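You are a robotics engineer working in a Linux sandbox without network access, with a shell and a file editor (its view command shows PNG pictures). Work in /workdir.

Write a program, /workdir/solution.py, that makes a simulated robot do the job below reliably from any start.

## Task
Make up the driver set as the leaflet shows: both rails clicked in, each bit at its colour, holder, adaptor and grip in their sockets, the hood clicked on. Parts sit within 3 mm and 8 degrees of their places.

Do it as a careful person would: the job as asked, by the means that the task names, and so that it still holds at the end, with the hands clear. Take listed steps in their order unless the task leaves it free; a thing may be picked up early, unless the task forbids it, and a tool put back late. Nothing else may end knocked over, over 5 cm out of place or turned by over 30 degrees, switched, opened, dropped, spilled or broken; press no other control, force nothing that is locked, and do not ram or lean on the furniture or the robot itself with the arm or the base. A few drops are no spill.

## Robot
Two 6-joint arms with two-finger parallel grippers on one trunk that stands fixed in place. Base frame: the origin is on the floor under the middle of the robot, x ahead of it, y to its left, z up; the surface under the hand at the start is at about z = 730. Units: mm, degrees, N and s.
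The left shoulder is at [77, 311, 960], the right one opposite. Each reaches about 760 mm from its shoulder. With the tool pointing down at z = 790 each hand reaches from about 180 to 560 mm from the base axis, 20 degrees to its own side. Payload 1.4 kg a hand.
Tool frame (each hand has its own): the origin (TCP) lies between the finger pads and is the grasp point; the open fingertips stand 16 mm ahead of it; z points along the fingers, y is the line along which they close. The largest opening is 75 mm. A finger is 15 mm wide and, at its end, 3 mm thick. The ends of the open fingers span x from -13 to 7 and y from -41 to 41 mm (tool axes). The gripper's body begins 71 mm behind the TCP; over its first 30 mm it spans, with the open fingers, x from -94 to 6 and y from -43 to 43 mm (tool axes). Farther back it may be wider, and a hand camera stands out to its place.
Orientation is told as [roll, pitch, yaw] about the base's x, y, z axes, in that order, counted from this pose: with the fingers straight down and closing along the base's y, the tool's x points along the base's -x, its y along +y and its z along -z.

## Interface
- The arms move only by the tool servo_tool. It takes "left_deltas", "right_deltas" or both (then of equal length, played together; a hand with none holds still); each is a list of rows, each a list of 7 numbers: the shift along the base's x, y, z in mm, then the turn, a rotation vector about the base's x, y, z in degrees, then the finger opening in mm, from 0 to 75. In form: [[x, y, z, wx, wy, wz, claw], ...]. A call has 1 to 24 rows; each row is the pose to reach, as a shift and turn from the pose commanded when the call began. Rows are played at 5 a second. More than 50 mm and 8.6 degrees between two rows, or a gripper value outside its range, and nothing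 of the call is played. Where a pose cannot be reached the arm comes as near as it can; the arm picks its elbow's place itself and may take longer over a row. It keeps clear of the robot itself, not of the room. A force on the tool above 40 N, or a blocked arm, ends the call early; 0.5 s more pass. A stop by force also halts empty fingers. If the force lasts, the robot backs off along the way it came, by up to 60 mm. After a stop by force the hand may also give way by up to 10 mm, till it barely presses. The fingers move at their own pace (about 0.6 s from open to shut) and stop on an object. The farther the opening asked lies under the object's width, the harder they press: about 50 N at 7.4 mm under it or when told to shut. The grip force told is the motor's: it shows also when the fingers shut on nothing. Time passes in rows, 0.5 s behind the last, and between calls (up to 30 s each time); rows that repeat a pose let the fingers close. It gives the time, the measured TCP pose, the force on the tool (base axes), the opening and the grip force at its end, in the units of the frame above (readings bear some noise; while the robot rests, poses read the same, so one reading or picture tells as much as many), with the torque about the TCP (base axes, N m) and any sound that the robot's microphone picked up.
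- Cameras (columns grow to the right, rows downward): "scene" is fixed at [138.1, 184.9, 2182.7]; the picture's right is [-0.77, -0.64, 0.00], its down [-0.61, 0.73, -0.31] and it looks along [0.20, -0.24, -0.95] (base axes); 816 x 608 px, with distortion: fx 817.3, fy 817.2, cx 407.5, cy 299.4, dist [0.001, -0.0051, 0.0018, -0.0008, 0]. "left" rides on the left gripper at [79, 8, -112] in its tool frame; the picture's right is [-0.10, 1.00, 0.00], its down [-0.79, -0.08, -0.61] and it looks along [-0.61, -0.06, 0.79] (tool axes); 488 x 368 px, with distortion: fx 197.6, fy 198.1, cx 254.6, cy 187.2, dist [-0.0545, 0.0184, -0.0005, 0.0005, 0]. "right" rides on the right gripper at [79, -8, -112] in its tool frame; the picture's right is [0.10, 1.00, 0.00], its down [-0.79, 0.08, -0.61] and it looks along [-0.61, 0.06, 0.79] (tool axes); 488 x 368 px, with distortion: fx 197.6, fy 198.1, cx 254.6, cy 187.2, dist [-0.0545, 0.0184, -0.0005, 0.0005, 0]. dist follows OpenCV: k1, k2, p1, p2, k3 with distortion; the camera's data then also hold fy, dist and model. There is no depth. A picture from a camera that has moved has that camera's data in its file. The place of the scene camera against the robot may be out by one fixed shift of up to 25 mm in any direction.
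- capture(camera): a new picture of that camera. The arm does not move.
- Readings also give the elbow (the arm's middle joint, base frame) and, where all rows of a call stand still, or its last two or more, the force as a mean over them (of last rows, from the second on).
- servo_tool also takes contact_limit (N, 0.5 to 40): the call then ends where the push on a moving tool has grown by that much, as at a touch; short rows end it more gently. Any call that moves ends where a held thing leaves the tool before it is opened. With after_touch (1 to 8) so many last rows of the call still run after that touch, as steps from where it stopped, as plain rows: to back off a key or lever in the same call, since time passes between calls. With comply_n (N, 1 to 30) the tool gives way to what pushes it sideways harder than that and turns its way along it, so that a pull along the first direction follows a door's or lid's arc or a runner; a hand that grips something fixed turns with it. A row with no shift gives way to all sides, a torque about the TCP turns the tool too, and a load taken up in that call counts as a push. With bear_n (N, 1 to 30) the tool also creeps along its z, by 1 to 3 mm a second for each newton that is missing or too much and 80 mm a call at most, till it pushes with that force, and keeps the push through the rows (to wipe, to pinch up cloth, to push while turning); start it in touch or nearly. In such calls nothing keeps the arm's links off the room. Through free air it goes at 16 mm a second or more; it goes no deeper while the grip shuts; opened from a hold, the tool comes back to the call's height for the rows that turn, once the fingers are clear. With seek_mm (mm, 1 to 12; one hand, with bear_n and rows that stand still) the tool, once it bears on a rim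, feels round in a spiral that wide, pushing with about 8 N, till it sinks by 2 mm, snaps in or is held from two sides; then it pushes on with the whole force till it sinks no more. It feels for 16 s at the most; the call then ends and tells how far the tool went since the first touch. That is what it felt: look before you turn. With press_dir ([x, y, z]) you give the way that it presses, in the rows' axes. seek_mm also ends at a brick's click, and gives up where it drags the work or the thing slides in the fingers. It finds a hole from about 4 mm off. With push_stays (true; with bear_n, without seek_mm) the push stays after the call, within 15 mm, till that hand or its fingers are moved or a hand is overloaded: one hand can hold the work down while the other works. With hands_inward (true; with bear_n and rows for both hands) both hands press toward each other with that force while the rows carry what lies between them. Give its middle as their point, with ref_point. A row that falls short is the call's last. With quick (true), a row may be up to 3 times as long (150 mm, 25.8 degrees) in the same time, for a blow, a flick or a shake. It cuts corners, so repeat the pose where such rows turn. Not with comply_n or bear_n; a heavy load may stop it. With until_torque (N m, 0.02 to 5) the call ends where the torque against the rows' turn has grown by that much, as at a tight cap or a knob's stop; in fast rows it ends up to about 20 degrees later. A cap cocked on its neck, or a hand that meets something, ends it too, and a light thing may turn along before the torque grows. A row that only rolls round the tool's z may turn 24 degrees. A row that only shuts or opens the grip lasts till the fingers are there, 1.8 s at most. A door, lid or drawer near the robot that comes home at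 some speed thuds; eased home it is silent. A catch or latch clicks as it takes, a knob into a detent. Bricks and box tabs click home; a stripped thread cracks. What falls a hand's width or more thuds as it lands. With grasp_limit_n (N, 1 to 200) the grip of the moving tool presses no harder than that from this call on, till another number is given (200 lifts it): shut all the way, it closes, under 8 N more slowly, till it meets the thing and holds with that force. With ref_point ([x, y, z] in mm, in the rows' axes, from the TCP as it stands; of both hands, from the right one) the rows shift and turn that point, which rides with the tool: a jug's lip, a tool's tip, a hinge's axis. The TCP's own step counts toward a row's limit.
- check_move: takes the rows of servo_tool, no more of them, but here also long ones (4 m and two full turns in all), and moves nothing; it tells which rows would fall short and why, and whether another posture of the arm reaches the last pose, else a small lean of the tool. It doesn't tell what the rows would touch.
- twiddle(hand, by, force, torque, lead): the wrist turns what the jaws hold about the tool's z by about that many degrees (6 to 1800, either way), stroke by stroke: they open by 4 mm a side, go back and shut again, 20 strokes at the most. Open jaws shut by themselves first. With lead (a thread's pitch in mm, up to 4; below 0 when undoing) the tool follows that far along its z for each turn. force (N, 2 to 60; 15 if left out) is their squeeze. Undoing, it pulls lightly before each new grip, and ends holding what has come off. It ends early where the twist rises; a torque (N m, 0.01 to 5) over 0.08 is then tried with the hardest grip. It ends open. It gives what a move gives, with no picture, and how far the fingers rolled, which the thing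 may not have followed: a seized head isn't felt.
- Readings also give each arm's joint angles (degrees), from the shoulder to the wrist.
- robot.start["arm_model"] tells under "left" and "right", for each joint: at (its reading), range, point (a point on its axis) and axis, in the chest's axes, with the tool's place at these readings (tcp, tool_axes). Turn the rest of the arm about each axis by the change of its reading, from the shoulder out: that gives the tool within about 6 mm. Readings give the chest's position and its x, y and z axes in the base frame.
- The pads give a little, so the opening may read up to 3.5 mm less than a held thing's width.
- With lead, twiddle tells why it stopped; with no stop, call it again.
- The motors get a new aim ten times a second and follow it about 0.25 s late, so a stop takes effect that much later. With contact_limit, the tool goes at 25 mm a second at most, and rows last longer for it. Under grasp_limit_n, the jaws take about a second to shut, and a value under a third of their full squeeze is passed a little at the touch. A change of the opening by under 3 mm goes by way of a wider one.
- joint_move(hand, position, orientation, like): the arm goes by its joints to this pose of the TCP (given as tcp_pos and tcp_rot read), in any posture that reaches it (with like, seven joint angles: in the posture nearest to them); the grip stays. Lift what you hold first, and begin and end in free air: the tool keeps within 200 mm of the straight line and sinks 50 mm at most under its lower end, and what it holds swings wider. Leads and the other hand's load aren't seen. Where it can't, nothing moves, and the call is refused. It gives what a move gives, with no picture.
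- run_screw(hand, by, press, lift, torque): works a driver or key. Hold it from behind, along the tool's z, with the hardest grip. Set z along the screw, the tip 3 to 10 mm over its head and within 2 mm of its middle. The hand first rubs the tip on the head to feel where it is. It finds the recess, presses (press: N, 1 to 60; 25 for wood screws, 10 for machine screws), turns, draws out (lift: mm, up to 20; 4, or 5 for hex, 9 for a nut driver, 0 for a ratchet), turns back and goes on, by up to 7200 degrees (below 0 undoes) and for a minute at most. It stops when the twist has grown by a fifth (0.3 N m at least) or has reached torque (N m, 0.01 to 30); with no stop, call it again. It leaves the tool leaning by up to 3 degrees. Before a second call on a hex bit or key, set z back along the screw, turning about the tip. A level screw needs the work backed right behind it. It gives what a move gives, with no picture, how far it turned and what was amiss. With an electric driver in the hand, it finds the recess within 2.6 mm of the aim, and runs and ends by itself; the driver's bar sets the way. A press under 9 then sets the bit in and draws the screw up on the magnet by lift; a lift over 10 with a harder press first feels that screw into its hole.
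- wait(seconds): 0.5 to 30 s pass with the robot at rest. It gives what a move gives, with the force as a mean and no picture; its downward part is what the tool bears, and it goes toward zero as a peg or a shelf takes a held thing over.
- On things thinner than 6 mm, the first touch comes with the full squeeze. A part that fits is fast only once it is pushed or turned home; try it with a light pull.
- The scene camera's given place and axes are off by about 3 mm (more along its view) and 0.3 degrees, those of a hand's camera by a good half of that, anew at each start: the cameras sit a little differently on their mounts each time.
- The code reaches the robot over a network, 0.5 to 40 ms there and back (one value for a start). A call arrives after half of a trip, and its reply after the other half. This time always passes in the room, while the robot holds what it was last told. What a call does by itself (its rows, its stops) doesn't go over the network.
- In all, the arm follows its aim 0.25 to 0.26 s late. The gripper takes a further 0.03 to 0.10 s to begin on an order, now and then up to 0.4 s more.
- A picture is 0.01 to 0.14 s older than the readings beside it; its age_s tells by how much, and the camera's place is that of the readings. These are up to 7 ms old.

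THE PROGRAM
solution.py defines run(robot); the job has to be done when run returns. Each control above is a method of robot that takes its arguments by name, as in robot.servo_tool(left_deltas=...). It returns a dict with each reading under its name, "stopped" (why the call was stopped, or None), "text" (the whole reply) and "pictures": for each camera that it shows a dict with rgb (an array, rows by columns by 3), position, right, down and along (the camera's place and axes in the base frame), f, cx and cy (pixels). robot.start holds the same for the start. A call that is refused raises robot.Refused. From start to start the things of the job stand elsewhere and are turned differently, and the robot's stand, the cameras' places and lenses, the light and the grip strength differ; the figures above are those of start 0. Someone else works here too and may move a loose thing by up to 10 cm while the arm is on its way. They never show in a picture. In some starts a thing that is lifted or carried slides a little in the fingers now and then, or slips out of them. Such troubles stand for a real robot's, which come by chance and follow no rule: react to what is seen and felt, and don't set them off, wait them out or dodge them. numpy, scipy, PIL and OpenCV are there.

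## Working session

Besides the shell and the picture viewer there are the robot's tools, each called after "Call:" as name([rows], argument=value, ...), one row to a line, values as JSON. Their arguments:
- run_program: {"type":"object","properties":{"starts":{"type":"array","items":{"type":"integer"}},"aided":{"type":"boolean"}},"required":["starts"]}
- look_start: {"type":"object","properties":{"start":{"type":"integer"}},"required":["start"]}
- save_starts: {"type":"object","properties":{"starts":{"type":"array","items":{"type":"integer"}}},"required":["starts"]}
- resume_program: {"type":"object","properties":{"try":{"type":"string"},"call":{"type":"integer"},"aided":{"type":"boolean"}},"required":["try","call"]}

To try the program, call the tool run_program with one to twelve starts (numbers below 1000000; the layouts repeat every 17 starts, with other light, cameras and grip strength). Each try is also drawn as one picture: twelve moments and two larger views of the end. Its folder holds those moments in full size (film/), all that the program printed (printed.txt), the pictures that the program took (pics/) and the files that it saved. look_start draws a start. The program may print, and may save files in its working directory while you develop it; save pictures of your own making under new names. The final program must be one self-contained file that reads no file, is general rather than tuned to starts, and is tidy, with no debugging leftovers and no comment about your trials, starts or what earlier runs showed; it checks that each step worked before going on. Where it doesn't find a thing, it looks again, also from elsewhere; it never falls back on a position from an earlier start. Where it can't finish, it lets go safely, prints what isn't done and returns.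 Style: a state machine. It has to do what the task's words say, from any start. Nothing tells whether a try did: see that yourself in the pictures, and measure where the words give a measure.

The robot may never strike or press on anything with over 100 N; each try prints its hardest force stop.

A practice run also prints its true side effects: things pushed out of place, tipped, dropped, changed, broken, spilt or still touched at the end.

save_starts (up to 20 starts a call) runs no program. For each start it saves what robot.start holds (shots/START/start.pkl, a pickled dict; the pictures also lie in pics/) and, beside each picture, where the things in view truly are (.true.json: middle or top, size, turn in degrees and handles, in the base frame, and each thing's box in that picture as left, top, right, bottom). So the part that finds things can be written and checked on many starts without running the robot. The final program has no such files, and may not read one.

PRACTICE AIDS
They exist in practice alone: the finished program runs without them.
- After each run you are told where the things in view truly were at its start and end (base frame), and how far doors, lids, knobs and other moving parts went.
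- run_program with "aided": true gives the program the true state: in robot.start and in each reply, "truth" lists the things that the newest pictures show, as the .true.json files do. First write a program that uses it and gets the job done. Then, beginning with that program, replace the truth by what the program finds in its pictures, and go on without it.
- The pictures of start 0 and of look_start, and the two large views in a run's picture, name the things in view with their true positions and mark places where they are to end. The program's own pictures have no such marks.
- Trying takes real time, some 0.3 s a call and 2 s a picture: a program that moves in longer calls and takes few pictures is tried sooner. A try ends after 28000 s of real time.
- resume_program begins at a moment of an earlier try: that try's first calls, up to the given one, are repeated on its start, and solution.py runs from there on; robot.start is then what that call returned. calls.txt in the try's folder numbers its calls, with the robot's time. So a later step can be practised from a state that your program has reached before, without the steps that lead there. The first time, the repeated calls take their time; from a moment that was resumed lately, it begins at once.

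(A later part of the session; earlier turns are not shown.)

```bash
cd /workdir; cat src/90_job.py
```

```text
# ---------------------------------------------------------------------------------------------
# The job, as a state machine: each state is a method that returns the next state.
# ---------------------------------------------------------------------------------------------

State = enum.Enum("State", "LOCATE CHOOSE SURVEY FIND EXAMINE APPROACH DRAW_IN GRASP CARRY LINE_UP SLIP_IN "
                           "CLICK_IN BACK_OFF SET_DOWN LET_GO RECOVER INSPECT FINISH DONE")

SURVEY = [(10, 230), (140, 80), (140, -100), (-20, -140), (110, -290), (-60, -320)]     # points on the board
TOUR = [(x, y) for x in (-140, 30, 200) for y in range(-420, 421, 140)]
FAR_SIDE = (200, 0)                                                         # what the survey shows worst
GRASP_WEIGHTS = np.diag([0.7, 0.7, 0.7, 0.25, 0.25, 0.15])                  # how much each kind of error matters
HOVER = 3.0                                                                 # over a rim, while lining up
PROBES = [(0.3, 0), (1.6, 0), (-1.1, 0), (0.3, 0), (0.3, 1.2), (0.3, -1.2), (3, 0), (-2.6, 0)]     # along the pads, across
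MOST_TRIES, MOST_STATES = 16, 450
GRACE = 20                                  # states for putting a part down and getting clear, when giving up
PRESENT, SEATED = 0.2, 2.8                  # how plainly a part has to show in its seat, and how near to it


class Job:
    def __init__(self, robot):
        self.robot, self.bench = robot, Bench()
        self.hands = Hands(robot, self.bench)
        self.parts, self.hood = self.bench.parts, self.bench.parts[-1]
        self.part = self.arm = self.grasp_row = self.stroke = self.way = None
        self.final = self.inspected = self.in_seat = False
        self.probe = self.states = 0
        self.sights = collections.deque()   # what is still to be looked at: point, height, roll

    def run(self):
        state, grace = State.LOCATE, GRACE
        while state is not State.DONE and grace > 0:
            self.states += 1
            grace -= self.giving_up
            log(state.name, self.part and self.part.name, self.arm and self.arm.side)  #D
            try:
                state = getattr(self, state.name.lower())()
            except (Setback, self.robot.Refused) as trouble:
                log("SETBACK", trouble)  #D
                state = State.RECOVER
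            if halt(): break  #D
        undone = [part.name for part in self.parts if not part.seated]
        print("Not in place: " + ", ".join(undone) if undone else "The set is made up.")

    @property
    def giving_up(self):
        return self.states > MOST_STATES or any(part.tries > MOST_TRIES and not part.seated for part in self.parts)

    def planner(self):
        return Planner(self.bench, self.hands.arms, self.part)

    def locate(self):
        """Finds the board from afar, by whichever camera shows it."""
        for camera in ("scene", "left", "right") * 2:
            if self.bench.locate(View(self.robot.capture(camera=camera)["pictures"][camera])):
                self.sights.extend((self.bench.on_board(x, y), 105, 0) for x, y in SURVEY)
                return State.CHOOSE
        return State.DONE

    def choose(self):
        """Takes up the next part in the leaflet's order, once it is known where everything is."""
        waiting = [part for part in self.parts if not part.seated]
        if not waiting or self.giving_up:
            return State.FINISH
        if self.sights:
            return State.SURVEY
        lost = [part for part in waiting if not part.found and not part.searches]
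        self.part = self.bench.sought = (lost + waiting)[0]
        if not self.part.found:
            return State.FIND
        if isinstance(self.part, Rail) and self.part.unread:
            return State.EXAMINE
        return State.INSPECT if self.part is self.hood and not self.inspected else State.APPROACH

    def survey(self):
        """Looks at the next stretch of the bench from near by."""
        self.hands.look_at(*self.sights.popleft())
        if self.part is not None and self.part.found:
            self.sights.clear()
            self.part.searches = 0
        return State.CHOOSE

    def find(self):
        """Plans a search for the part: where it was last, around there, and then all over the table."""
        part, bench = self.part, self.bench
        last = part.lost_at if part.frame is None else part.centre
        last = bench.on_board(*FAR_SIDE) if last is None else np.r_[last[:2], bench.top]
        points = [last + turn(EZ * 90 * k) @ (55, 55, 0) * (k > 0) for k in range(5)]
        points += sorted((bench.on_board(x, y) for x, y in TOUR), key=lambda point: length(point - last))
        height, roll = ((100, 15), (95, -65), (125, -20), (95, 65))[part.finds % 4]
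        self.sights.extend((point, height, roll) for point in points)
        part.tries += 1 + 4 * (part.searches > 0)
        part.searches, part.finds = part.searches + 1, part.finds + 1
        return State.SURVEY

    def examine(self):
        """Looks at a rail whose holes have not shown from several sides, to tell which way up it lies."""
        rail = self.part
        for roll in (0, 65, -65):
            if rail.found and rail.unread:
                self.hands.look_at(rail.centre, 90, roll)
        return State.APPROACH if rail.found else State.CHOOSE

    def approach(self):
        """Brings a hand over the part and makes sure that it is still there and can be taken as planned."""
        part = self.part
        part.tries += 1
        planner = self.planner()
        self.stroke = planner.stroke()
        if self.stroke is not None:
            return State.DRAW_IN
        choice = planner.pick()
        if choice is None:
            part.found = False
            return State.CHOOSE
        self.arm, self.grasp_row = choice
        tool, width, _, self.final, _ = self.grasp_row
        planned = part.frame
        log("  pick", self.arm.side, describe(part.frame @ tool), self.final, self.arm.solve(part.frame @ tool)[1])  #D
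        self.hands.travel(self.arm, opened(planned @ tool, PICK_GAP), width + 2 * PICK_GAP)
        self.bench.look(self.arm)
        if not part.found or length(step_between(planned, part.frame)) > 14:
            return State.CHOOSE
        lifted = shifted(part.frame, EZ)[None]
        free = np.isfinite(self.planner().costs(self.arm, lifted, Grasps([self.grasp_row]), PICK_GAP)).all()
        return State.GRASP if free else State.CHOOSE

    def draw_in(self):
        """Draws a part that lies far off nearer, with the shut fingers hooked behind it."""
        self.arm, tool, shift = self.stroke
        arm, part, planned = self.arm, self.part, self.part.frame
        log("  stroke", arm.side, describe(part.frame @ tool), shift, arm.solve(part.frame @ tool)[1])  #D

        def goal():
            return shifted(part.frame @ tool, (HOOK + 4) * EZ)

        self.hands.travel(arm, goal(), 0)
        self.bench.look(arm)
        if part.found and length(step_between(planned, part.frame)) < 14:
            part.strokes += 1
            self.hands.descend(arm, goal())
            self.hands.align(arm, goal, np.zeros(3), GRASP_WEIGHTS, 0.7, 2)
            arm.move([part.frame @ tool, shifted(part.frame @ tool, shift - 3 * EZ)], CREEPING)
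            log("  drawn", step_between(shifted(part.frame @ tool, shift - 3 * EZ), arm.true))  #D
            part.rivals = [(frame, False, 0) for frame in (shifted(part.frame, shift), part.frame)]
            part.frame = part.rivals[0][0]
            self.hands.rise(arm)
            self.bench.look(arm)
        return State.CHOOSE

    def grasp(self):
        """Shuts the jaws on the part and lifts it."""
        arm, part, (tool, width, *_) = self.arm, self.part, self.grasp_row
        part.misses.append((arm.side, tool))

        def goal(back=0.0):
            ready = opened(part.frame @ tool, PICK_GAP)
            return shifted(ready, back * upward(ready))

        points = hand_at(goal()[None], [arm.claw])[0]
        on_floor = (points[:, 2] - self.bench.ground.under(points)).min() < 1.5
        stand_off = RUN_IN * abs(goal()[2, 1]) * on_floor       # sloping jaws come to the floor short of the part
        self.hands.descend(arm, goal(stand_off))
        if self.hands.align(arm, lambda: goal(stand_off), np.zeros(3), GRASP_WEIGHTS, 0.5, 3) > 3:
            raise Setback("the hand did not get to the part")
        closing = step_between(goal(), part.frame @ tool)
        if on_floor:
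            self.hands.feel_floor(arm, goal()[:3, 3] - 0.6 * closing[:3] * (1, 1, 0))
        if length(closing) > 2:
            arm.press(arm.true[:3, 3], closing, FLOOR_PUSH * on_floor, width)
        for force in VAR['forces'] if abs(arm.true[2, 1]) > 0.4 else (200,):      # steep jaws have to roll it square first
            arm.squeeze(force)
            log("  squeeze", force, arm.opening, arm.true[:3, 3] - (part.frame @ tool)[:3, 3], arm.angles)  #D
        if on_floor:
            off, along = arm.true[:3, 3] - (part.frame @ tool)[:3, 3], unit(np.cross(arm.true[:3, 1], EZ))
            part.frame = shifted(part.frame, off - along * (along @ off))
        self.check_kind()
        part.frame = part.anchor = part.squared(inverse(arm.true) @ part.frame)
        part.set_held(True)
        part.askew, arm.load, self.probe = False, part, 0
        log("  shut", arm.opening, part.frame[:3, 3])  #D
        self.check_load()
        self.hands.rise(arm)
        self.check_load()
        self.bench.look(arm)
        log("  lifted", arm.opening, self.robot.wait(seconds=8)[arm.side + "_opening"])  #D
        self.bench.look(arm)  #D
        part.misses.pop()
        return State.CARRY

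    def check_kind(self):
        """Tells from the width between the jaws whether they have the part, and which way round."""
        arm, part = self.arm, self.part
        if isinstance(part, Rail):
            if arm.opening > part.width + 4:
                raise Setback("the jaws hold the rail by its edges")
            part.turn_right(lambda frame: abs(part.breadth(inverse(arm.true) @ frame) - arm.opening - 1) < 1)
        elif part.lead_in and arm.opening > part.width - 0.95 and not part.refuted_at(part.centre):
            part.refuted.append(part.centre)
            for peg in self.bench.lying():
                peg.found = peg.seated or not peg.lead_in or (peg.keyed and peg is not part)
            raise Setback("the jaws have something wider")

    def check_load(self):
        arm, part = self.arm, self.arm.load
        if arm.opening < part.breadth(part.frame) - 6:
            part.lost_at, part.frame, arm.load = arm.true[:3, 3], None, None
            part.found = part.keyed = False
            part.set_held(False)
            raise Setback("the jaws are empty")

    def carry(self):
        """Takes the part over its seat, or over a place where it can be taken anew."""
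        arm, part = self.arm, self.part
        self.way = self.planner().delivery(arm, self.final and not self.giving_up)
        if self.way is None:
            raise Setback("there is no room for the part")
        planned = part.frame
        log("  way", self.way.cost, "seat" if self.way.rest is None else carry(inverse(self.bench.board.frame), self.way.rest[:3, 3]), describe(self.way.release @ inverse(planned)), arm.solve(self.way.release @ inverse(planned))[1])  #D
        self.hands.travel(arm, self.way.release @ inverse(planned))
        self.check_load()
        placed = self.bench.look(arm)
        if length(step_between(planned, part.frame)) > 3.5:
            return State.CARRY
        if self.way.rest is not None:
            return State.SET_DOWN
        if not placed:
            raise Setback("the picture does not show the case")
        self.hands.descend(arm, self.over_rim(HOVER + 1))
        return State.LINE_UP

    def seat(self):
        """Where the held part is aimed: at its seat, or a little beside it once it has missed."""
        along, across = PROBES[self.probe]
        heading = turn(EZ * azimuth(self.arm.true[:, 1]))
        return shifted(self.bench.nearest_seat(self.part, self.way.release), heading @ (across, along, 0))

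    def to_go(self):
        """The step from where the held part is to its seat."""
        return step_between(self.arm.true @ self.part.frame, self.seat())

    def slant(self):
        """The way up from the seat along the arc on which the shoulder lowers the part, for each mm of height."""
        swing = self.arm.swing(self.seat()[:3, 3])
        return swing / swing[2]

    def over_rim(self, height=HOVER):
        return shifted(self.seat(), EZ * self.part.entry + self.slant() * height) @ inverse(self.part.frame)

    def line_up(self):
        """Brings the part's foot just over the rim of its place and dips it in."""
        arm, part = self.arm, self.part
        weights = np.diag(part.weights)
        weights[:2, 2] = -part.weights[:2] * self.slant()[:2]
        if self.hands.align(arm, self.over_rim, part.frame[:3, 3], weights, 0.22, 3) > 2.5:
            raise Setback("the part did not get over its place")
        arm.heard = ""
        arm.dip(self.seat()[:3, 3], -self.to_go()[2] - part.entry + 2.5)
        log("  dip ->", -self.to_go())  #D
        return State.SLIP_IN if isinstance(part, Peg) else State.CLICK_IN

    def push(self, down, force, twist=0.0):
        """Pushes the held part down its seat's axis and tells how high over the seat it is then."""
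        arm, part, step = self.arm, self.part, self.to_go().clip(-0.8, 0.8)
        step[2], step[5] = -down, step[5] if isinstance(part, Block) else twist
        arm.press((arm.true @ part.frame)[:3, 3], step, force)
        self.check_load()
        self.bench.look(arm, survey=False)
        log("  push", down, force, twist, "->", -self.to_go(), arm.force, arm.heard)  #D
        return -self.to_go()[2]

    def slip_in(self):
        """Lets a round part into its hole; a six-sided foot that sticks at the start is twisted till it drops."""
        part = self.part
        height = self.push(5, 2)
        twists = self.planner().twists(self.arm) if part.lead_in else []
        while part.entry - 1 > height > part.entry / 2:
            before, height = height, self.push(min(height, 6), 3)
            while height > max(before - 2.5, part.entry / 2):
                if not twists:
                    return State.BACK_OFF
                height = self.push(2, 3, twists.pop(0))
        if height > part.entry / 2:
            return State.BACK_OFF
        for force in (3, 6):
            if height > 1.5:
                height = self.push(height + 0.5, force)
        self.in_seat = True
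        return State.LET_GO

    def click_in(self):
        """Presses a rail or the hood ever harder till it clicks, rocking it if it doesn't."""
        arm, part = self.arm, self.part
        height = self.push(-self.to_go()[2] + 0.5, 2)
        if height > 3.5 and "snap" not in arm.heard:
            height = self.push(2, 3)
        for force, along in ((6, 0), (10, 0), (15, 0), (21, 0), (27, 0), (20, 0.15), (20, -0.15), (30, 0)):
            if "snap" in arm.heard or height > 3.5:
                break
            arm.press(carry(arm.true @ part.frame, (along * part.size[0], 0, 0)), np.zeros(6), force)
            log("  press", force, along, arm.force, arm.heard)  #D
        self.in_seat = "snap" in arm.heard
        return State.LET_GO if self.in_seat else State.BACK_OFF

    def back_off(self):
        """Lifts a part that did not go in, to try a little beside. When all of that fails it is taken anew."""
        arm = self.arm
        arm.relax()
        arm.move([shifted(arm.true, EZ * max(self.to_go()[2] + self.part.entry + HOVER + 1, 3))], CREEPING)
        self.check_load()
        self.probe = (self.probe + 1) % len(PROBES)
        if not self.probe:
            self.final = False
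            raise Setback("the part does not go in")
        return State.LINE_UP if self.probe % 3 else State.CARRY

    def set_down(self):
        """Stands the part on open ground, from where it is taken anew."""
        arm, part = self.arm, self.part

        def goal():
            return shifted(self.way.release, 1.5 * EZ) @ inverse(part.frame)

        self.hands.descend(arm, goal())
        self.hands.align(arm, goal, part.frame[:3, 3], np.diag([0.2, 0.2, 0.3, 0.6, 0.6, 0.1]), 0.4, 2)
        low = carry(arm.true @ part.frame, part.shape.cloud)[:, 2].min() - self.bench.ground.under(self.way.rest[:3, 3])
        arm.press(arm.true[:3, 3], (0, 0, -low - 0.5, 0, 0, 0), 1)
        return State.LET_GO

    def let_go(self):
        """Opens the jaws, draws the hand back and looks whether the part has stayed."""
        arm, part = self.arm, self.part
        arm.relax()
        frame, claw = arm.true @ part.frame, part.breadth(part.frame) + 2 * LEAVE_GAP
        part.seated = part.found = self.in_seat
        part.frame = frame if part.seated else pose(np.r_[frame[:2, 3], self.way.rest[2, 3]], self.way.rest[:3, :3])
        part.set_held(False)
        part.misses, part.rivals, arm.load, self.in_seat = [], [(part.frame, False, 0)], None, False
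        if isinstance(part, Rail):
            part.clues = [(part.frame[:3, 2], 0.5)]
        arm.set_claw(claw)
        if abs(arm.true[2, 1]) > 0.7:       # the lower finger slides out level from under a part that tips
            arm.move([shifted(arm.true, 14 * unit(upward(arm.true) * (1, 1, 0)))], CREEPING)
        self.hands.rise(arm)
        if self.bench.look(arm) and part.seated and isinstance(part, Peg):
            for told in self.bench.check_seats(arm, [part]).values():
                if told[0] < PRESENT or length(told[1:]) > SEATED:
                    return State.INSPECT
        return State.CHOOSE

    def recover(self):
        """Gets the hands back into free air after a setback, and finds out whether the part is still held."""
        if self.part is not None and not self.sights:
            self.part.tries += 1
        for arm in self.hands.arms:
            if arm.adrift:
                arm.reset_aim(shifted(arm.true, 3 * EZ))
            if arm.load is not None:
                arm.squeeze()
                self.check_load()
            elif not arm.parked and self.part is not None:
                arm.set_claw(max(arm.claw, self.part.width + 2 * LEAVE_GAP))
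            self.hands.rise(arm)
        if self.arm is None or self.arm.load is None:
            return State.CHOOSE
        self.final = self.final and self.part.tries % 4 != 0
        self.bench.look(self.arm)
        return State.CARRY

    def inspect(self):
        """Looks the set over from three places. What is missing or stands proud has to be done again."""
        pegs = [part for part in self.parts if isinstance(part, Peg)]
        verdicts = collections.defaultdict(list)
        for y in (60, 0, -60):
            arm = self.hands.look_at(self.bench.on_board(0, y), 95)
            for part, told in self.bench.check_seats(arm, [peg for peg in pegs if peg.seated]).items() if arm else []:
                verdicts[part].append(told)
        for part, told in verdicts.items():
            shows, *off = np.median(told, axis=0)
            part.found = shows > PRESENT
            part.seated = part.found and length(off) < SEATED
            part.frame = shifted(part.frame, off)
        self.inspected = all(part.seated for part in pegs)
        return State.CHOOSE

    def finish(self):
        """Leaves both hands empty and clear of the bench."""
        for arm in self.hands.arms:
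            self.hands.park(arm)
        return State.DONE


def run(robot):
    robot = wrap(robot)  #D
    Job(robot).run()
    finish()  #D
def describe(T): return "l%d t%d" % (np.degrees(np.arctan2(-T[2, 0], -T[2, 2])), np.degrees(np.arcsin(T[2, 1])))  #D
```

```bash
cd /workdir; cat src/50_arm.py src/40_chain.py
```

```text
# ---------------------------------------------------------------------------------------------
# One arm. "tool" is the pose that the motors tell, "true" the pose that the pictures have shown.
# ---------------------------------------------------------------------------------------------

LAG = np.array([0.27, 1.42, 0.72, 0.68, 0.72, 0.68])        # how far friction holds each joint back
DROOP = np.array([0.0, 0.2, 0.05, 0.0, 0.0, 0.0])           # where in that band gravity leaves it
TRAIL = np.array([0.0, 0.0, 0.0, 0.5, 0.5, 0.5])            # by how many rows the wrist is later than the arm
STICTION = np.array([0.5, 0.6, 0.35, 0.2, 0.1, 0.1])        # what a tap needs beyond the lag to move a joint
TAP_GAIN = np.array([2.0, 1.5, 2.0, 2.5, 3.3, 3.3])         # and beyond that for each degree of the step
JERK = np.array([0.11, 0.15, 0.2, 0.08, 0.05, 0.05])        # how uncertain that step is
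SPRING = np.array([70.0, 70.0, 70.0, 10.0, 10.0, 10.0])     # the joints' stiffness, N m per radian
WIDE_OPEN, FULL_SQUEEZE = 75.0, 200
Pace = collections.namedtuple("Pace", "most gather shed")   # a row's length, and how fast that grows and shrinks
CROSSING, RISING, SINKING, CREEPING = Pace(1, 0.4, 0.16), Pace(0.6, 0.045, 0.3), Pace(0.6, 0.2, 0.035), Pace(0.07, 0, 0)


class Setback(Exception):
    """A step did not go as planned."""


class Sag:
    """Learns from pictures how far the hand truly is from its readings, posture by posture."""

    STEADY = np.array([0.8, 1.0, 1.2, 2.0, 1.8, 1.8]) ** 2
    CHANGING = np.array([0.25, 0.5, 0.6, 0.9, 0.7, 0.5]) ** 2
    SLACK = np.array([0.15, 0.1, 0.1, 0.2, 0.1, 0.1]) ** 2
    SHIFT = np.diag([12.0, 12.0, 4.0, 0.0, 0.0, 0.0]) ** 2
    FRAME = np.diag([3.0, 3.0, 3.0, 0.3, 0.3, 0.3]) ** 2
    SPAN = np.array([45.0, 35.0, 45.0, 45.0, 40.0, 70.0])

    def __init__(self, chain):
        self.chain = chain
        self.travel = 0.0
        self.looks = []
        self.shift = np.zeros(3)            # the part of the error that no posture changes

    def site(self, angles, travel):
        return angles[None], self.chain.rates(angles)[None], np.array([travel])

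    def likeness(self, these, those):
        (qa, ja, ta), (qb, jb, tb) = these, those
        near = np.exp(-0.5 * np.sum(((qa[:, None] - qb) / self.SPAN) ** 2, axis=2))[..., None]
        recent = np.exp(-np.abs(ta[:, None] - tb) / 4.0)[..., None]
        joints = self.STEADY + near * self.CHANGING + recent * self.SLACK
        blocks = np.einsum("aij,abj,bkj->aibk", ja, joints, jb)
        blocks += (0.5 + 0.5 * near[:, None]) * self.FRAME[None, :, None, :] + self.SHIFT[None, :, None, :]
        return blocks.reshape(6 * len(qa), 6 * len(qb))

    def learn(self, angles, error, spread):
        if len(self.looks) >= 45:
            older = self.sites[0][:-3] / self.SPAN
            gaps = np.linalg.norm(older[:, None] - older, axis=2) + 99 * np.tri(len(older))
            del self.looks[gaps.min(1).argmin()]
        self.looks.append((self.site(angles, self.travel), error, spread))
        sites, errors, spreads = zip(*self.looks)
        self.sites = [np.concatenate(column) for column in zip(*sites)]
        self.inverse = np.linalg.inv(self.likeness(self.sites, self.sites) + block_diag(*spreads))
        self.weights = self.inverse @ np.concatenate(errors)
        self.shift = ((self.SHIFT + 0.75 * self.FRAME) @ self.weights.reshape(-1, 6).sum(0))[:3]

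    def expect(self, angles, travel=0.0):
        """The likely error at these angles, reached after that much more travel, and its covariance."""
        here = self.site(angles, self.travel + travel)
        own = self.likeness(here, here)
        if not self.looks:
            return np.zeros(6), own
        shared = self.likeness(here, self.sites)
        return shared @ self.weights, own - shared @ self.inverse @ shared.T


class Arm:
    def __init__(self, robot, side):
        self.robot, self.side = robot, side
        self.chain = Chain(robot.start, side)
        self.sag = Sag(self.chain)
        self.angles, self.heard = self.chain.zero, ""
        self.take(robot.start)
        self.command, self.claw = self.angles, min(self.opening, WIDE_OPEN)
        self.bias, self.stickier = np.zeros(6), np.zeros((3, 6))
        self.mount = inverse(self.tool) @ camera_pose(robot.start["pictures"][side])
        self.calibrated, self.adrift, self.parked, self.load = False, False, False, None

    def take(self, reply):
        rot = Rotation.from_euler("xyz", reply[self.side + "_tcp_rot"], degrees=True).as_matrix()
        self.note(pose(reply[self.side + "_tcp_pos"], rot @ TOOL_DOWN),
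                  np.array(reply[self.side + "_joint angles"])[JOINTS])
        self.opening = reply[self.side + "_opening"]
        self.heard += str(reply.get("heard", ""))
        self.force = np.array(reply[self.side + "_contact_force"])  #D

    def note(self, tool, rough):
        """Sharpens the rounded joint angles with the tool's pose."""
        rates = self.chain.rates(rough)
        angles = rough + np.linalg.solve(rates.T @ rates + np.eye(6),
                                         rates.T @ step_between(self.chain.forward(rough), tool))
        self.sag.travel += np.abs(angles - self.angles).max()
        self.angles, self.tool = angles, self.chain.forward(angles)
        self.true = nudged(self.tool, self.sag.expect(angles)[0])

    def solve(self, frames):
        """Rough joint angles for true poses, and the room that they leave."""
        return self.chain.solve(shifted(frames, -self.sag.shift))

    def angles_for(self, frame):
        """The joint readings at which the hand truly has this pose."""
        angles = self.solve(frame)[0]
        for _ in range(3):
            error = self.sag.expect(angles, np.abs(angles - self.angles).max())[0]
            angles = self.chain.solve(nudged(frame, -error))[0]
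        return angles

    def send(self, commands, claws=None, **options):
        """Plays joint commands, with more rows put between any two that lie too far apart."""
        claws = np.broadcast_to(self.claw if claws is None else claws, len(commands)).clip(0, WIDE_OPEN)
        rows = [(self.command, self.claw)]
        for command, claw in zip(np.clip(commands, self.chain.low + 0.3, self.chain.high - 0.3), claws):
            step = step_between(*self.chain.forward(np.array([rows[-1][0], command])))
            count = int(max(length(step[:3]) / 46, length(step[3:]) / 8.0)) + 1
            rows += [(between, float(claw)) for between in np.linspace(rows[-1][0], command, count + 1)[1:]]
        for first in range(1, len(rows), 24):
            some, aim = rows[first:first + 24], self.chain.forward(self.command)
            deltas = [step_between(aim, self.chain.forward(command)).tolist() + [claw] for command, claw in some]
            reply = self.robot.servo_tool(**{self.side + "_deltas": deltas}, **options)
            self.take(reply)
            self.command, self.claw = some[-1]
            if reply["stopped"]:
                self.command, self.bias, self.adrift = self.angles, np.zeros(6), True
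                raise Setback(reply["stopped"])

    def rows_along(self, path, pace):
        """Commands for a path of joint angles: paced, and set ahead of each joint by its friction."""
        path = np.array([self.angles] + list(path))
        frames = self.chain.forward(path)
        steps = np.array([step_between(a, b) for a, b in zip(frames, frames[1:])])
        cost = np.hypot(np.linalg.norm(steps[:, :3], axis=1) / 42, np.linalg.norm(steps[:, 3:], axis=1) / 7.5)
        along, marks = np.r_[0, np.cumsum(cost + 1e-6)], [0]
        while marks[-1] < along[-1]:
            count = np.arange(np.count_nonzero(marks) + 1)
            marks = np.cumsum(np.minimum(pace.most, 0.07 + np.minimum(pace.gather * count, pace.shed * count[::-1])))
        marks = marks * along[-1] / marks[-1]
        wanted = np.array([np.interp(marks, along, column) for column in path.T]).T
        lead, rows = np.clip(self.command - self.bias - self.angles + DROOP, -LAG, LAG), []
        for before, angles, after in zip(np.vstack([path[0], wanted]), wanted, np.vstack([wanted[1:], wanted[-1]])):
            lead = np.clip(lead + 8 * (angles - before), -LAG, LAG)
            rows.append(angles + lead - DROOP + TRAIL * (after - angles))
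        return rows

    def line(self, start, goal):
        """Joint angles along the straight line between two postures."""
        first, last = self.chain.forward(np.array([start, goal]))
        step = step_between(first, last)
        shares = np.linspace(0, 1, int(length(step[:3]) / 10 + length(step[3:]) / 3) + 2)
        return list(self.chain.solve([nudged(first, step * share) for share in shares])[0][1:])

    def move(self, frames, pace, claw=None):
        """Takes the hand along straight lines through these true poses."""
        path = [self.angles]
        for frame in frames:
            path += self.line(path[-1], self.angles_for(frame))
        rows = self.rows_along(path[1:], pace)
        self.bias, self.parked = np.zeros(6), False
        self.send(rows + [rows[-1], 0.3 * rows[-1] + 0.7 * (path[-1] - DROOP)], claw)
        if length(step_between(self.tool, self.chain.forward(path[-1]))[:3]) > 18:
            self.adrift = True
            raise Setback("the hand fell short")

    def tap(self, step):
        """Turns joints by small steps: a short jolt frees each, and for a longer step a pull follows it."""
        way, size, start = np.sign(step).astype(int), np.abs(step), self.angles
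        lag = LAG + self.stickier[way, range(6)]
        rest = np.where(way, start + step - DROOP, self.command)
        jolt = np.where(way, start - DROOP + way * (lag + STICTION + TAP_GAIN * np.minimum(size, 0.35)), rest)
        pull = rest + way * lag * (size > 0.45)
        self.send([jolt] + [pull, pull] * int(size.max() > 0.45) + [rest])
        short = np.clip(size - way * (self.angles - start), -0.3, 0.3)
        self.stickier[way, range(6)] = np.clip(lag - LAG + short, -0.6, 0.9)

    def trim(self, point, wish, weights, near):
        """Makes a small step (shift of a point on the tool, turn) by those joints that can make it most exactly.
        Tells how much of it is left."""
        rates, start = weights @ self.chain.rates(self.angles, point - self.sag.shift), self.angles
        for _ in range(8):
            left, best = weights @ wish - rates @ (self.angles - start), (np.inf, None)
            for chosen in itertools.product((0.0, 1.0), repeat=6):
                some = rates * chosen
                step = np.linalg.solve(some.T @ some + 0.02 * np.eye(6), some.T @ left)
                cost = np.sum((some @ step - left) ** 2) + np.sum((some * JERK) ** 2)
                best = min(best, (cost, step * (np.abs(step) > 0.03)), key=lambda pair: pair[0])
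            if left @ left - best[0] < near ** 2:
                break
            self.tap(best[1])
        log("  trimmed", weights @ wish - rates @ (self.angles - start))  #D
        return length(weights @ wish - rates @ (self.angles - start))

    def swing(self, point):
        """How a point of the tool moves for a degree of the shoulder alone."""
        return self.chain.rates(self.angles, point - self.sag.shift)[:3, 1]

    def dip(self, point, depth):
        """Lowers a point by the shoulder alone, so that it keeps to its arc however the joints stick."""
        rows = self.rows_along([self.angles - np.eye(6)[1] * depth / self.swing(point)[2]], CREEPING)
        self.send(rows + rows[-1:] * 2)

    def press(self, point, step, force, claw=None):
        """Moves a point of the tool by a step (shift, turn about it) while it pushes down with this force."""
        goal = nudged(pose(point), np.asarray(step, float)) @ pose(-point) @ self.true
        target = self.angles + self.solve(goal)[0] - self.solve(self.true)[0]
        rates = np.degrees(self.chain.rates(self.angles, point - self.sag.shift)[2]) / 1000
        bias = np.degrees(-force * rates / SPRING)
        rows = self.rows_along(self.line(self.angles, target), CREEPING)
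        rows += [rows[-1]] * 2
        shares = np.minimum(np.arange(1, len(rows) + 1) / (len(rows) - 1), 1)[:, None]
        rows, self.bias = rows + self.bias + shares * (bias - self.bias), bias
        self.send(rows, None if claw is None else np.interp(range(len(rows)), (0, len(rows) - 2), (self.claw, claw)))

    def relax(self):
        self.bias = np.zeros(6)
        self.send([self.angles])

    def set_claw(self, claw):
        self.send([self.command], claw)

    def squeeze(self, force=FULL_SQUEEZE):
        """Shuts the jaws with no more than this force. A light squeeze is given time to settle."""
        self.send([self.command] * (1 if force == FULL_SQUEEZE else 5), 0, grasp_limit_n=force)

    def reset_aim(self, frame):
        """Goes to a pose in free air by a call that makes the commanded pose known again."""
        command = np.clip(self.angles_for(frame), self.chain.low + 2, self.chain.high - 2) - DROOP
        aim = self.chain.forward(command)
        rot = Rotation.from_matrix(aim[:3, :3] @ TOOL_DOWN).as_euler("xyz", degrees=True)
        self.take(self.robot.joint_move(hand=self.side, position=aim[:3, 3].tolist(), orientation=rot.tolist(),
                                        like=np.insert(command, 2, 0).tolist()))
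        self.command, self.bias, self.adrift = command, np.zeros(6), False

    def picture(self):
        """A view from the hand's camera, at the pose that is expected and with the play that this has."""
        reply = self.robot.capture(camera=self.side)
        picture = reply["pictures"][self.side]
        self.heard += str(reply.get("heard", ""))
        view = View(picture, self.true, self.mount)
        view.play = np.linalg.inv(2 * self.sag.expect(self.angles)[1] + np.diag([0.5, 0.5, 0.5, 0.2, 0.2, 0.2]) ** 2)
        return view

    def learn(self, view):
        """Takes in what the picture itself, without the expectation, tells of the hand's pose."""
        weight = np.linalg.inv(view.spread)
        spread = np.linalg.inv(weight - view.play + stiffness([30, 30, 30, 10, 10, 10]))
        error = step_between(self.tool, self.true) + spread @ weight @ step_between(self.true, view.frame)
        self.sag.learn(self.angles, error, spread + np.diag([0.05, 0.05, 0.05, 0.02, 0.02, 0.02]) ** 2)
        self.true = view.frame


# ---------------------------------------------------------------------------------------------
# Kinematics
# ---------------------------------------------------------------------------------------------

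JOINTS = [0, 1, 3, 4, 5, 6]                 # the readings that belong to real joints
EASY_FOLD, LEAST_FOLD = np.radians([19, 12])        # an arm that is stretched farther is hard to steer, or can't be


def wrapped(angle):
    return (angle + 180) % 360 - 180


class Chain:
    """Kinematics of one arm: a swivel, three parallel joints and two wrist joints whose axes meet."""

    def __init__(self, start, side):
        model = start["arm_model"][side]
        chest = pose(start["chest position"], Rotation.from_matrix(np.array(start["chest axes"]).T).as_matrix())
        self.zero = np.array(model["at"])[JOINTS]
        self.low, self.high = np.array(model["range"])[JOINTS].T
        self.points = carry(chest, np.array(model["point"])[JOINTS])
        self.axes = unit(np.array(model["axis"])[JOINTS] @ chest[:3, :3].T)
        self.crosses = np.array([np.cross(np.eye(3), axis) for axis in self.axes])
        self.tool = chest @ pose(model["tcp"], Rotation.from_matrix(np.array(model["tool_axes"]).T).as_matrix())
        self.shoulder = self.points[0]

        self.plain = np.r_[self.zero[:4], 90.0, self.zero[5]]
        tool, axes, points = self.links(self.plain)
        wrist = points[5] + axes[5] * ((points[4] - points[5]) @ axes[5])
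        self.wrist = carry(inverse(tool), wrist)
        self.outward = np.cross(axes[1], EZ)
        self.bones = np.diff((np.vstack([self.shoulder, points[1:4], wrist]) @ np.c_[self.outward, EZ]) @ [1, 1j])
        self.gimbal = Rotation.from_matrix(np.c_[axes[4], axes[1], np.cross(axes[4], axes[1])]).as_matrix()
        self.from_gimbal = tool[:3, :3].T @ self.gimbal
        self.senses = np.sign([axes[0, 2], axes[5] @ self.gimbal[:, 2]])

    def links(self, angles):
        """The tool's pose, and each joint's axis and a point on it."""
        bend = np.radians(np.asarray(angles, float) - self.zero)[..., None, None]
        steps = np.zeros(bend.shape[:-2] + (4, 4))
        steps[..., :3, :3] = (np.eye(3) + np.sin(bend) * self.crosses
                              + (1 - np.cos(bend)) * (self.crosses @ self.crosses))
        steps[..., :3, 3] = self.points - np.einsum("...jab,jb->...ja", steps[..., :3, :3], self.points)
        steps[..., 3, 3] = 1
        for k in range(1, 6):
            steps[..., k, :, :] = steps[..., k - 1, :, :] @ steps[..., k, :, :]
        axes = np.einsum("...jab,jb->...ja", steps[..., :3, :3], self.axes)
        points = np.einsum("...jab,jb->...ja", steps[..., :3, :3], self.points) + steps[..., :3, 3]
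        return steps[..., 5, :, :] @ self.tool, axes, points

    def forward(self, angles):
        return self.links(angles)[0]

    def rates(self, angles, point=None):
        """How a point of the tool moves (mm) and turns (degrees) for a degree of each joint."""
        tool, axes, points = self.links(angles)
        point = tool[:3, 3] if point is None else point
        return np.vstack([np.radians(np.cross(axes, point - points)).T, axes.T])

    def solve(self, frames):
        """Joint angles for tool poses, and the room that is left: mm of reach or twice the degrees to a limit."""
        frames = np.asarray(frames, float)
        flat = frames.reshape(-1, 4, 4)
        wrist = flat[:, :3, :3] @ self.wrist + flat[:, :3, 3] - self.shoulder
        swing = np.arctan2(wrist[:, 1], wrist[:, 0]) - np.radians(azimuth(self.outward))
        back = Rotation.from_rotvec(-swing[:, None] * EZ).as_matrix()
        rest = self.gimbal.T @ back @ flat[:, :3, :3] @ self.from_gimbal
        pitch = np.arctan2(rest[:, 0, 2], rest[:, 2, 2])
        side, roll = -np.arcsin(np.clip(rest[:, 1, 2], -1, 1)), np.arctan2(rest[:, 1, 0], rest[:, 1, 1])
        stub, upper, fore, hand = self.bones
        span = np.hypot(wrist[:, 0], wrist[:, 1]) + 1j * wrist[:, 2] - stub - hand * np.exp(-1j * pitch)
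        cosine = (abs(span) ** 2 - abs(upper) ** 2 - abs(fore) ** 2) / abs(2 * upper * fore)
        fold = np.arccos(np.clip(cosine, -1, np.cos(LEAST_FOLD)))
        lift = np.angle(span) - np.angle(abs(upper) + abs(fore) * np.exp(-1j * fold))
        first, second = np.angle(upper) - lift, np.angle(fore) - (lift - fold)
        bends = np.c_[swing * self.senses[0], first, second - first, pitch - second, side, roll * self.senses[1]]
        angles = wrapped(self.plain + np.degrees(bends))
        room = np.minimum(abs(abs(upper) + abs(fore) * np.exp(1j * EASY_FOLD)) - abs(span),
                          2 * np.minimum(angles - self.low, self.high - angles).min(1))
        return angles.reshape(frames.shape[:-2] + (6,)), room.reshape(frames.shape[:-2])
```

```bash
cd /workdir; cat src/70_plan.py src/80_hands.py
```

```text
# ---------------------------------------------------------------------------------------------
# Planning: which hand takes a part how, and where it is put down if it has to be taken anew.
# ---------------------------------------------------------------------------------------------

PICK_GAP, LEAVE_GAP = 6.5, 3.5              # how far each finger stands off a part
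DETOUR, DEAD_END = 6.0, 200.0               # the cost of putting a part down, and of not getting on from there
DRAWING, HOOK = 5.0, 6.0                    # the cost of drawing a part nearer, and how deep fingers hook behind it
NEAREST_FLOOR = 290.0                       # nothing is put down nearer to the robot than this

Way = collections.namedtuple("Way", "cost arm grasp release rest")     # rest is None if it ends in the seat


class Planner:
    """Plans for one part among the things as they stand now."""

    def __init__(self, bench, arms, part):
        self.bench, self.arms, self.part = bench, arms, part
        self.relief = bench.relief(without=part)

    def costs(self, arm, frames, grasps, gap):
        """How awkward it is to hold the part at each frame (rows) by each grasp (columns)."""
        tools = frames[:, None] @ grasps.tools
        out = np.full(tools.shape[:2], np.inf)
        rows, columns = np.nonzero(tools[..., 2, 2] < -0.35)
        tools = tools[rows, columns]
        room = arm.solve(tools)[1] if len(tools) else np.zeros(0)
        rows, columns, tools, room = (values[room > 0] for values in (rows, columns, tools, room))
        lean = np.degrees(np.arctan2(-tools[:, 2, 0], -tools[:, 2, 2]))
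        cost = 5 * (1 - room / 42).clip(0) ** 2 + 8 * (1 - room / 13).clip(0) ** 2 + ((lean - 18) / 28) ** 2
        for some in np.array_split(np.arange(len(tools)), len(tools) // 3000 + 1):
            points = hand_at(opened(tools[some], gap), np.minimum(grasps.widths[columns[some]] + 2 * gap, WIDE_OPEN))
            free = ~self.relief.touches(points, HAND_GRADES).any(1)
            some, near = some[free], self.relief.touches(points[free], HAND_GRADES + 1).sum(1)
            out[rows[some], columns[some]] = cost[some] + 0.5 * np.sqrt(near)
        return out

    def seat_costs(self, arm, grasps):
        """The seats (rows) by each grasp. A foot whose turn is not known needs room to be twisted."""
        seats = self.bench.seat_of(self.part) @ self.part.seats()
        out = np.full((len(seats), len(grasps.rows)), np.inf)
        if grasps.final.any():
            out[:, grasps.final] = self.costs(arm, seats, grasps.only(grasps.final), LEAVE_GAP)
        if self.part.lead_in and not self.part.keyed:
            out = 0.6 * out + 0.4 * np.maximum(np.roll(out, 1, 0), np.roll(out, -1, 0))
        return out

    def floors(self, rest):
        """Level poses on open ground at which the part has room to rest like this."""
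        outline = carry(rest, self.part.shape.cloud)[:, :2]
        low, high = outline.min(0) - 8, outline.max(0) + 8
        spots = lattice(range(-170, 171, 34), range(-340, 341, 40), [0])
        spots[spots[:, 0] < BOARD_X[0], 2] = -BOARD_THICK
        frames = self.bench.board.frame @ level_poses(spots, range(0, 360, 30))
        patch = lattice(*(np.linspace(a, b, int((b - a) / 5) + 2) for a, b in zip(low, high)), [0])
        rise = self.relief.under(carry_each(frames, patch)) - frames[:, 2:3, 3]
        frames = frames[(np.abs(rise) < 1).all(1) & (frames[:, 0, 3] > NEAREST_FLOOR)]
        central = self.bench.on_board(0, 0) * (0.8, 0.5, 1)
        return frames[np.argsort(np.linalg.norm(frames[:, :3, 3] - central, axis=1), kind="stable")[:420]]

    def detours(self, firsts, stages, regrasps):
        """Poses to let the part go at, how it rests then, and for each arm's grasps the cost of all that follows."""
        floors = [self.floors(rest) for rest, _ in stages]
        rests, releases = (np.concatenate([floor @ stage[k] for floor, stage in zip(floors, stages)]) for k in (0, 1))
        releases = shifted(releases, EZ)
        extra = DETOUR + 4 * np.abs(rests - releases)[:, :3, :3].max((1, 2))
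        plain = self.part.grasps.only(self.part.grasps.plain)
        takes = {arm: self.costs(arm, rests, plain, PICK_GAP) + plain.costs for arm in self.arms}
        puts = {arm: self.costs(arm, releases, plain, LEAVE_GAP) for arm in self.arms if regrasps > 1}
        ahead = {arm: self.seat_costs(arm, plain).min(0) for arm in self.arms}
        for _ in range(regrasps):
            left = extra + np.min([(takes[arm] + ahead[arm]).min(1, initial=DEAD_END) for arm in self.arms], axis=0)
            ahead = {arm: np.minimum(ahead[arm], (puts[arm] + left[:, None]).min(0)) for arm in puts}
        return releases, rests, {arm: self.costs(arm, releases, grasps, LEAVE_GAP) + left[:, None]
                                 for arm, grasps in firsts.items()}

    def best_way(self, firsts, spent, stages):
        """The cheapest way into the seat that begins with one of these grasps."""
        best, level = None, [stage for stage in stages if stage[0][2, 2] > 0.9] or stages
        for regrasps, good_enough in ((0, DETOUR + 5), (1, 2 * DETOUR + 14), (3, 0)):
            if regrasps:
                releases, rests, tables = self.detours(firsts, level if regrasps == 1 else stages, regrasps)
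            else:
                releases = self.bench.seat_of(self.part) @ self.part.seats()
                rests, tables = [None] * len(releases), {arm: self.seat_costs(arm, firsts[arm]) for arm in firsts}
            for arm, table in tables.items():
                total = table + spent[arm]
                if total.min(initial=np.inf) < (best.cost if best else np.inf):
                    row, column = np.unravel_index(total.argmin(), total.shape)
                    best = Way(total.min(), arm, column, releases[row], rests[row])
            if best and best.cost < good_enough:
                break
        return best

    def pick(self):
        """The arm and the grasp with which to take the part from where it rests, if there are any."""
        grasps, choices, firsts, spent = self.part.grasps, {}, {}, {}
        for arm in self.arms:
            cost = self.costs(arm, self.part.frame[None], grasps, PICK_GAP)[0] + grasps.costs + arm.parked * 0.7
            for side, tool in self.part.misses:
                cost += 3 * (side == arm.side) * (np.abs(grasps.tools - tool)[:, :3, :3].max((1, 2)) < 0.25)
            chosen = np.isfinite(cost) & (np.argsort(np.argsort(cost)) < 200)
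            if chosen.any():
                choices[arm], spent[arm] = grasps.only(chosen).rows, cost[chosen]
                firsts[arm] = Grasps(self.part.held_by(row[0], row[3]) for row in choices[arm])
        way = self.best_way(firsts, spent, self.part.stages()) if firsts else None
        self.way = way  #D
        return way and (way.arm, choices[way.arm][way.grasp])

    def pick_costs(self, frames):
        """How awkward it is at best to take the part from each of these poses."""
        grasps = self.part.grasps
        return np.min([(self.costs(arm, frames, grasps, PICK_GAP) + grasps.costs).min(1) for arm in self.arms], axis=0)

    def stroke(self):
        """How shut fingers, hooked behind a rail, draw it to where it is far easier to take:
        the arm, its pose on the rail and the shift."""
        part, best = self.part, None
        if not isinstance(part, Rail) or part.askew:
            return None
        bar = self.pick_costs(part.frame[None])[0] - DRAWING * (1 + part.strokes)
        skin, across = carry(part.frame, part.shape.skin), unit(np.cross(part.frame[:3, 0], EZ))
        away = across * np.sign(across[0])
        edge = np.r_[part.centre[:2], skin[:, 2].max()] + away * ((skin - part.centre) @ away).max()

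        def is_free(shift):
            under = self.relief.under(np.vstack([part.centre, skin]) + np.linspace(0, shift, 40)[:, None])
            return np.abs(np.r_[under[:, 0], under.max()] - skin[:, 2].min()).max() < 2

        shifts = np.array(list(filter(is_free, -np.outer((10, 16, 25, 45, 70, 95), away))) if bar > 2 else [])
        if not len(shifts):
            return None
        paths = shifted(np.tile(part.frame, (5, len(shifts), 1, 1)), np.linspace(0 * shifts, shifts, 5))
        ahead = self.pick_costs(paths[-1]) + np.linalg.norm(shifts, axis=1) / 70
        for arm, lean, roll in itertools.product(self.arms, range(30, 63, 4), (90, -90)):
            axes, tip = tool_axes(azimuth(away), lean, roll), edge + away * (HOOK * np.tan(np.radians(lean)) + 3)
            tool = pose(tip - HOOK * EZ - axes @ (0, -np.sign(axes[2, 1]) * TIP_THICK, TIP), axes)
            touch = Grasps([(inverse(part.frame) @ tool, 0.0, 0.0, False, False)])
            on_the_way = self.costs(arm, np.concatenate(paths), touch, 0.0).reshape(5, -1).max(0)
            total = ahead + 0.3 * on_the_way + (lean / 45) ** 2
            if total.min() < bar:
                bar, best = total.min(), (arm, touch.tools[0], shifts[total.argmin()])
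        return best

    def delivery(self, arm, final):
        """Where to take the part that this arm holds. If all else fails, it is laid down as it hangs."""
        part, hanging = self.part, pose(axes=(arm.true @ self.part.frame)[:3, :3])
        firsts = {arm: Grasps([(inverse(part.frame), part.breadth(part.frame), 0.0, final, False)])}
        hand = hand_at(hanging @ firsts[arm].tools, [arm.opening + 2 * LEAVE_GAP])[0] - 4 * EZ
        hanging[2, 3] = -np.vstack([hand, carry(hanging, part.shape.cloud)])[:, 2].min()
        return (self.best_way(firsts, {arm: 0.0}, part.stages())
                or self.best_way(firsts, {arm: 0.0}, [(hanging, hanging)]))

    def twists(self, arm):
        """Steps by which the held part can be twisted in its hole: first the way with more room, then back."""
        frame, angles = arm.true @ self.part.frame, np.arange(8, 57, 8)
        grasp = Grasps([(inverse(self.part.frame), self.part.width, 0.0, True, False)])
        rooms = []
        for sense in (1, -1):
            frames = frame @ level_poses([(0, 0, 0)], sense * angles)
            rooms.append((int(np.cumprod(np.isfinite(self.costs(arm, frames, grasp, 0.0)[:, 0])).sum()), sense))
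        (less, _), (more, sense) = sorted(rooms)
        return [8 * sense] * more + [-8 * sense] * (more + min(less, 7 - more))


# ---------------------------------------------------------------------------------------------
# Moves over the bench. One hand works at a time; the other waits at its own side.
# ---------------------------------------------------------------------------------------------

LEVEL = 80.0                                # over the board: higher than any part stands
FLOOR_PUSH = 4.0                            # keeps a fingertip on the floor
RUN_IN = 18.0                               # the last stretch to a grasp, which runs between the pads


class Hands:
    def __init__(self, robot, bench):
        self.bench = bench
        self.arms = [Arm(robot, "left"), Arm(robot, "right")]

    def lack(self, arm, tools):
        """How much higher the hand would have to be at each pose to pass over everything with its load."""
        points = hand_at(tools, [WIDE_OPEN if arm.load is None else arm.opening])
        if arm.load is not None:
            points = np.concatenate([points, carry_each(tools @ arm.load.frame, arm.load.shape.cloud)], axis=1)
        ground = self.bench.ground
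        floor = np.maximum(ground.grades[(3, *ground.cells(points))], self.bench.top + LEVEL)
        return (floor - points[..., 2]).max(1).clip(0)

    def way_out(self, arm, tool):
        """The poses by which a hand leaves this one for free air, if it isn't there yet."""
        if self.lack(arm, tool[None])[0] < 8:
            return [tool]
        clear = shifted(tool, RUN_IN * (upward(tool) if arm.load is None else EZ))
        return [clear, shifted(clear, EZ * self.lack(arm, clear[None])[0])]

    def rise(self, arm):
        way = self.way_out(arm, arm.true)
        if len(way) > 1:
            arm.move(way, RISING)

    def descend(self, arm, tool):
        clear, over = (self.way_out(arm, tool) * 2)[:2]
        arm.move([shifted(clear, EZ * max(over[2, 3] - clear[2, 3] - 14, 0)), clear, tool], SINKING)

    def travel(self, arm, tool, claw=None):
        """Takes a hand through free air to above this pose."""
        for other in self.arms:
            if other is not arm:
                self.park(other)
        self.cross(arm, self.way_out(arm, tool)[-1], claw)

    def cross(self, arm, goal, claw):
        self.rise(arm)
        first, last = arm.solve(np.array([arm.true, goal]))[0]
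        between = np.linspace(first, last, int(np.abs(last - first).max() / 10) + 3)
        frames = shifted(arm.chain.forward(between), arm.sag.shift)
        lack = self.lack(arm, frames)
        lack = np.maximum(lack[1:-1], 0.6 * np.maximum(lack[2:], lack[:-2]))
        arm.move(list(shifted(frames[1:-1], np.outer(lack, EZ))) + [goal], CROSSING, claw)

    def park(self, arm):
        if not arm.parked:
            heading = np.copysign(30, arm.chain.shoulder[1])
            place = arm.chain.shoulder * (1, 1, 0) + turn(EZ * heading) @ (270, 0, self.bench.top + 210)
            self.cross(arm, pose(place, tool_axes(heading, 0)), None if arm.load else WIDE_OPEN)
            arm.parked = True

    def look_at(self, point, height=105.0, roll=0.0):
        """Looks at a point with the hand that does so best, from as steep as can be. Tells which it was."""
        options = []
        for arm, lean, beyond in itertools.product(self.arms, (12, 22, 32, 42), (25, -15, -60, -110)):
            heading = azimuth(point - arm.chain.shoulder)
            axes = tool_axes(heading, lean, roll)
            tool = pose(point + axes[:, 2] * height / axes[2, 2] + turn(EZ * heading) @ EX * beyond, axes)
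            cost = lean - 0.4 * beyond + 6 * arm.parked + length(point - arm.chain.shoulder) / 15
            options.append((cost + 20 * max(25 - arm.solve(self.way_out(arm, tool)[-1])[1], 0), arm, tool))
        _, arm, tool = min(options, key=lambda option: option[0])
        self.travel(arm, tool, WIDE_OPEN)
        if not arm.calibrated:
            self.bench.calibrate(arm)
        return arm if self.bench.look(arm) else None

    @staticmethod
    def feel_floor(arm, place):
        """Lowers the hand till a fingertip bears on the floor, and slides it along there to this place."""
        for _ in range(5):
            height = arm.true[2, 3]
            arm.press(arm.true[:3, 3], (0, 0, min(place[2] - height - 1, -2.5), 0, 0, 0), FLOOR_PUSH)
            log("  floor", arm.true[2, 3] - height, arm.true[2, 3] - place[2], arm.force)  #D
            if arm.true[2, 3] > height - 1.5:
                break
        slide = (place - arm.true[:3, 3])[:2]
        if length(slide) > 2:
            arm.press(arm.true[:3, 3], np.r_[slide, 0, 0, 0, 0], FLOOR_PUSH)

    def align(self, arm, goal, point, weights, near, looks):
        """Looks and trims till a point of the tool is where the goal has it. Tells how far off it may still be."""
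        for _ in range(looks):
            self.bench.look(arm, survey=False)
            tip, wish = carry(arm.true, point), step_between(arm.true, goal())
            wish[:3] = carry(goal(), point) - tip
            log("  align", wish, length(weights @ wish))  #D
            left = arm.trim(tip, wish, weights, near)
            if length(weights @ wish) < 5 * near:
                break
        return left
```

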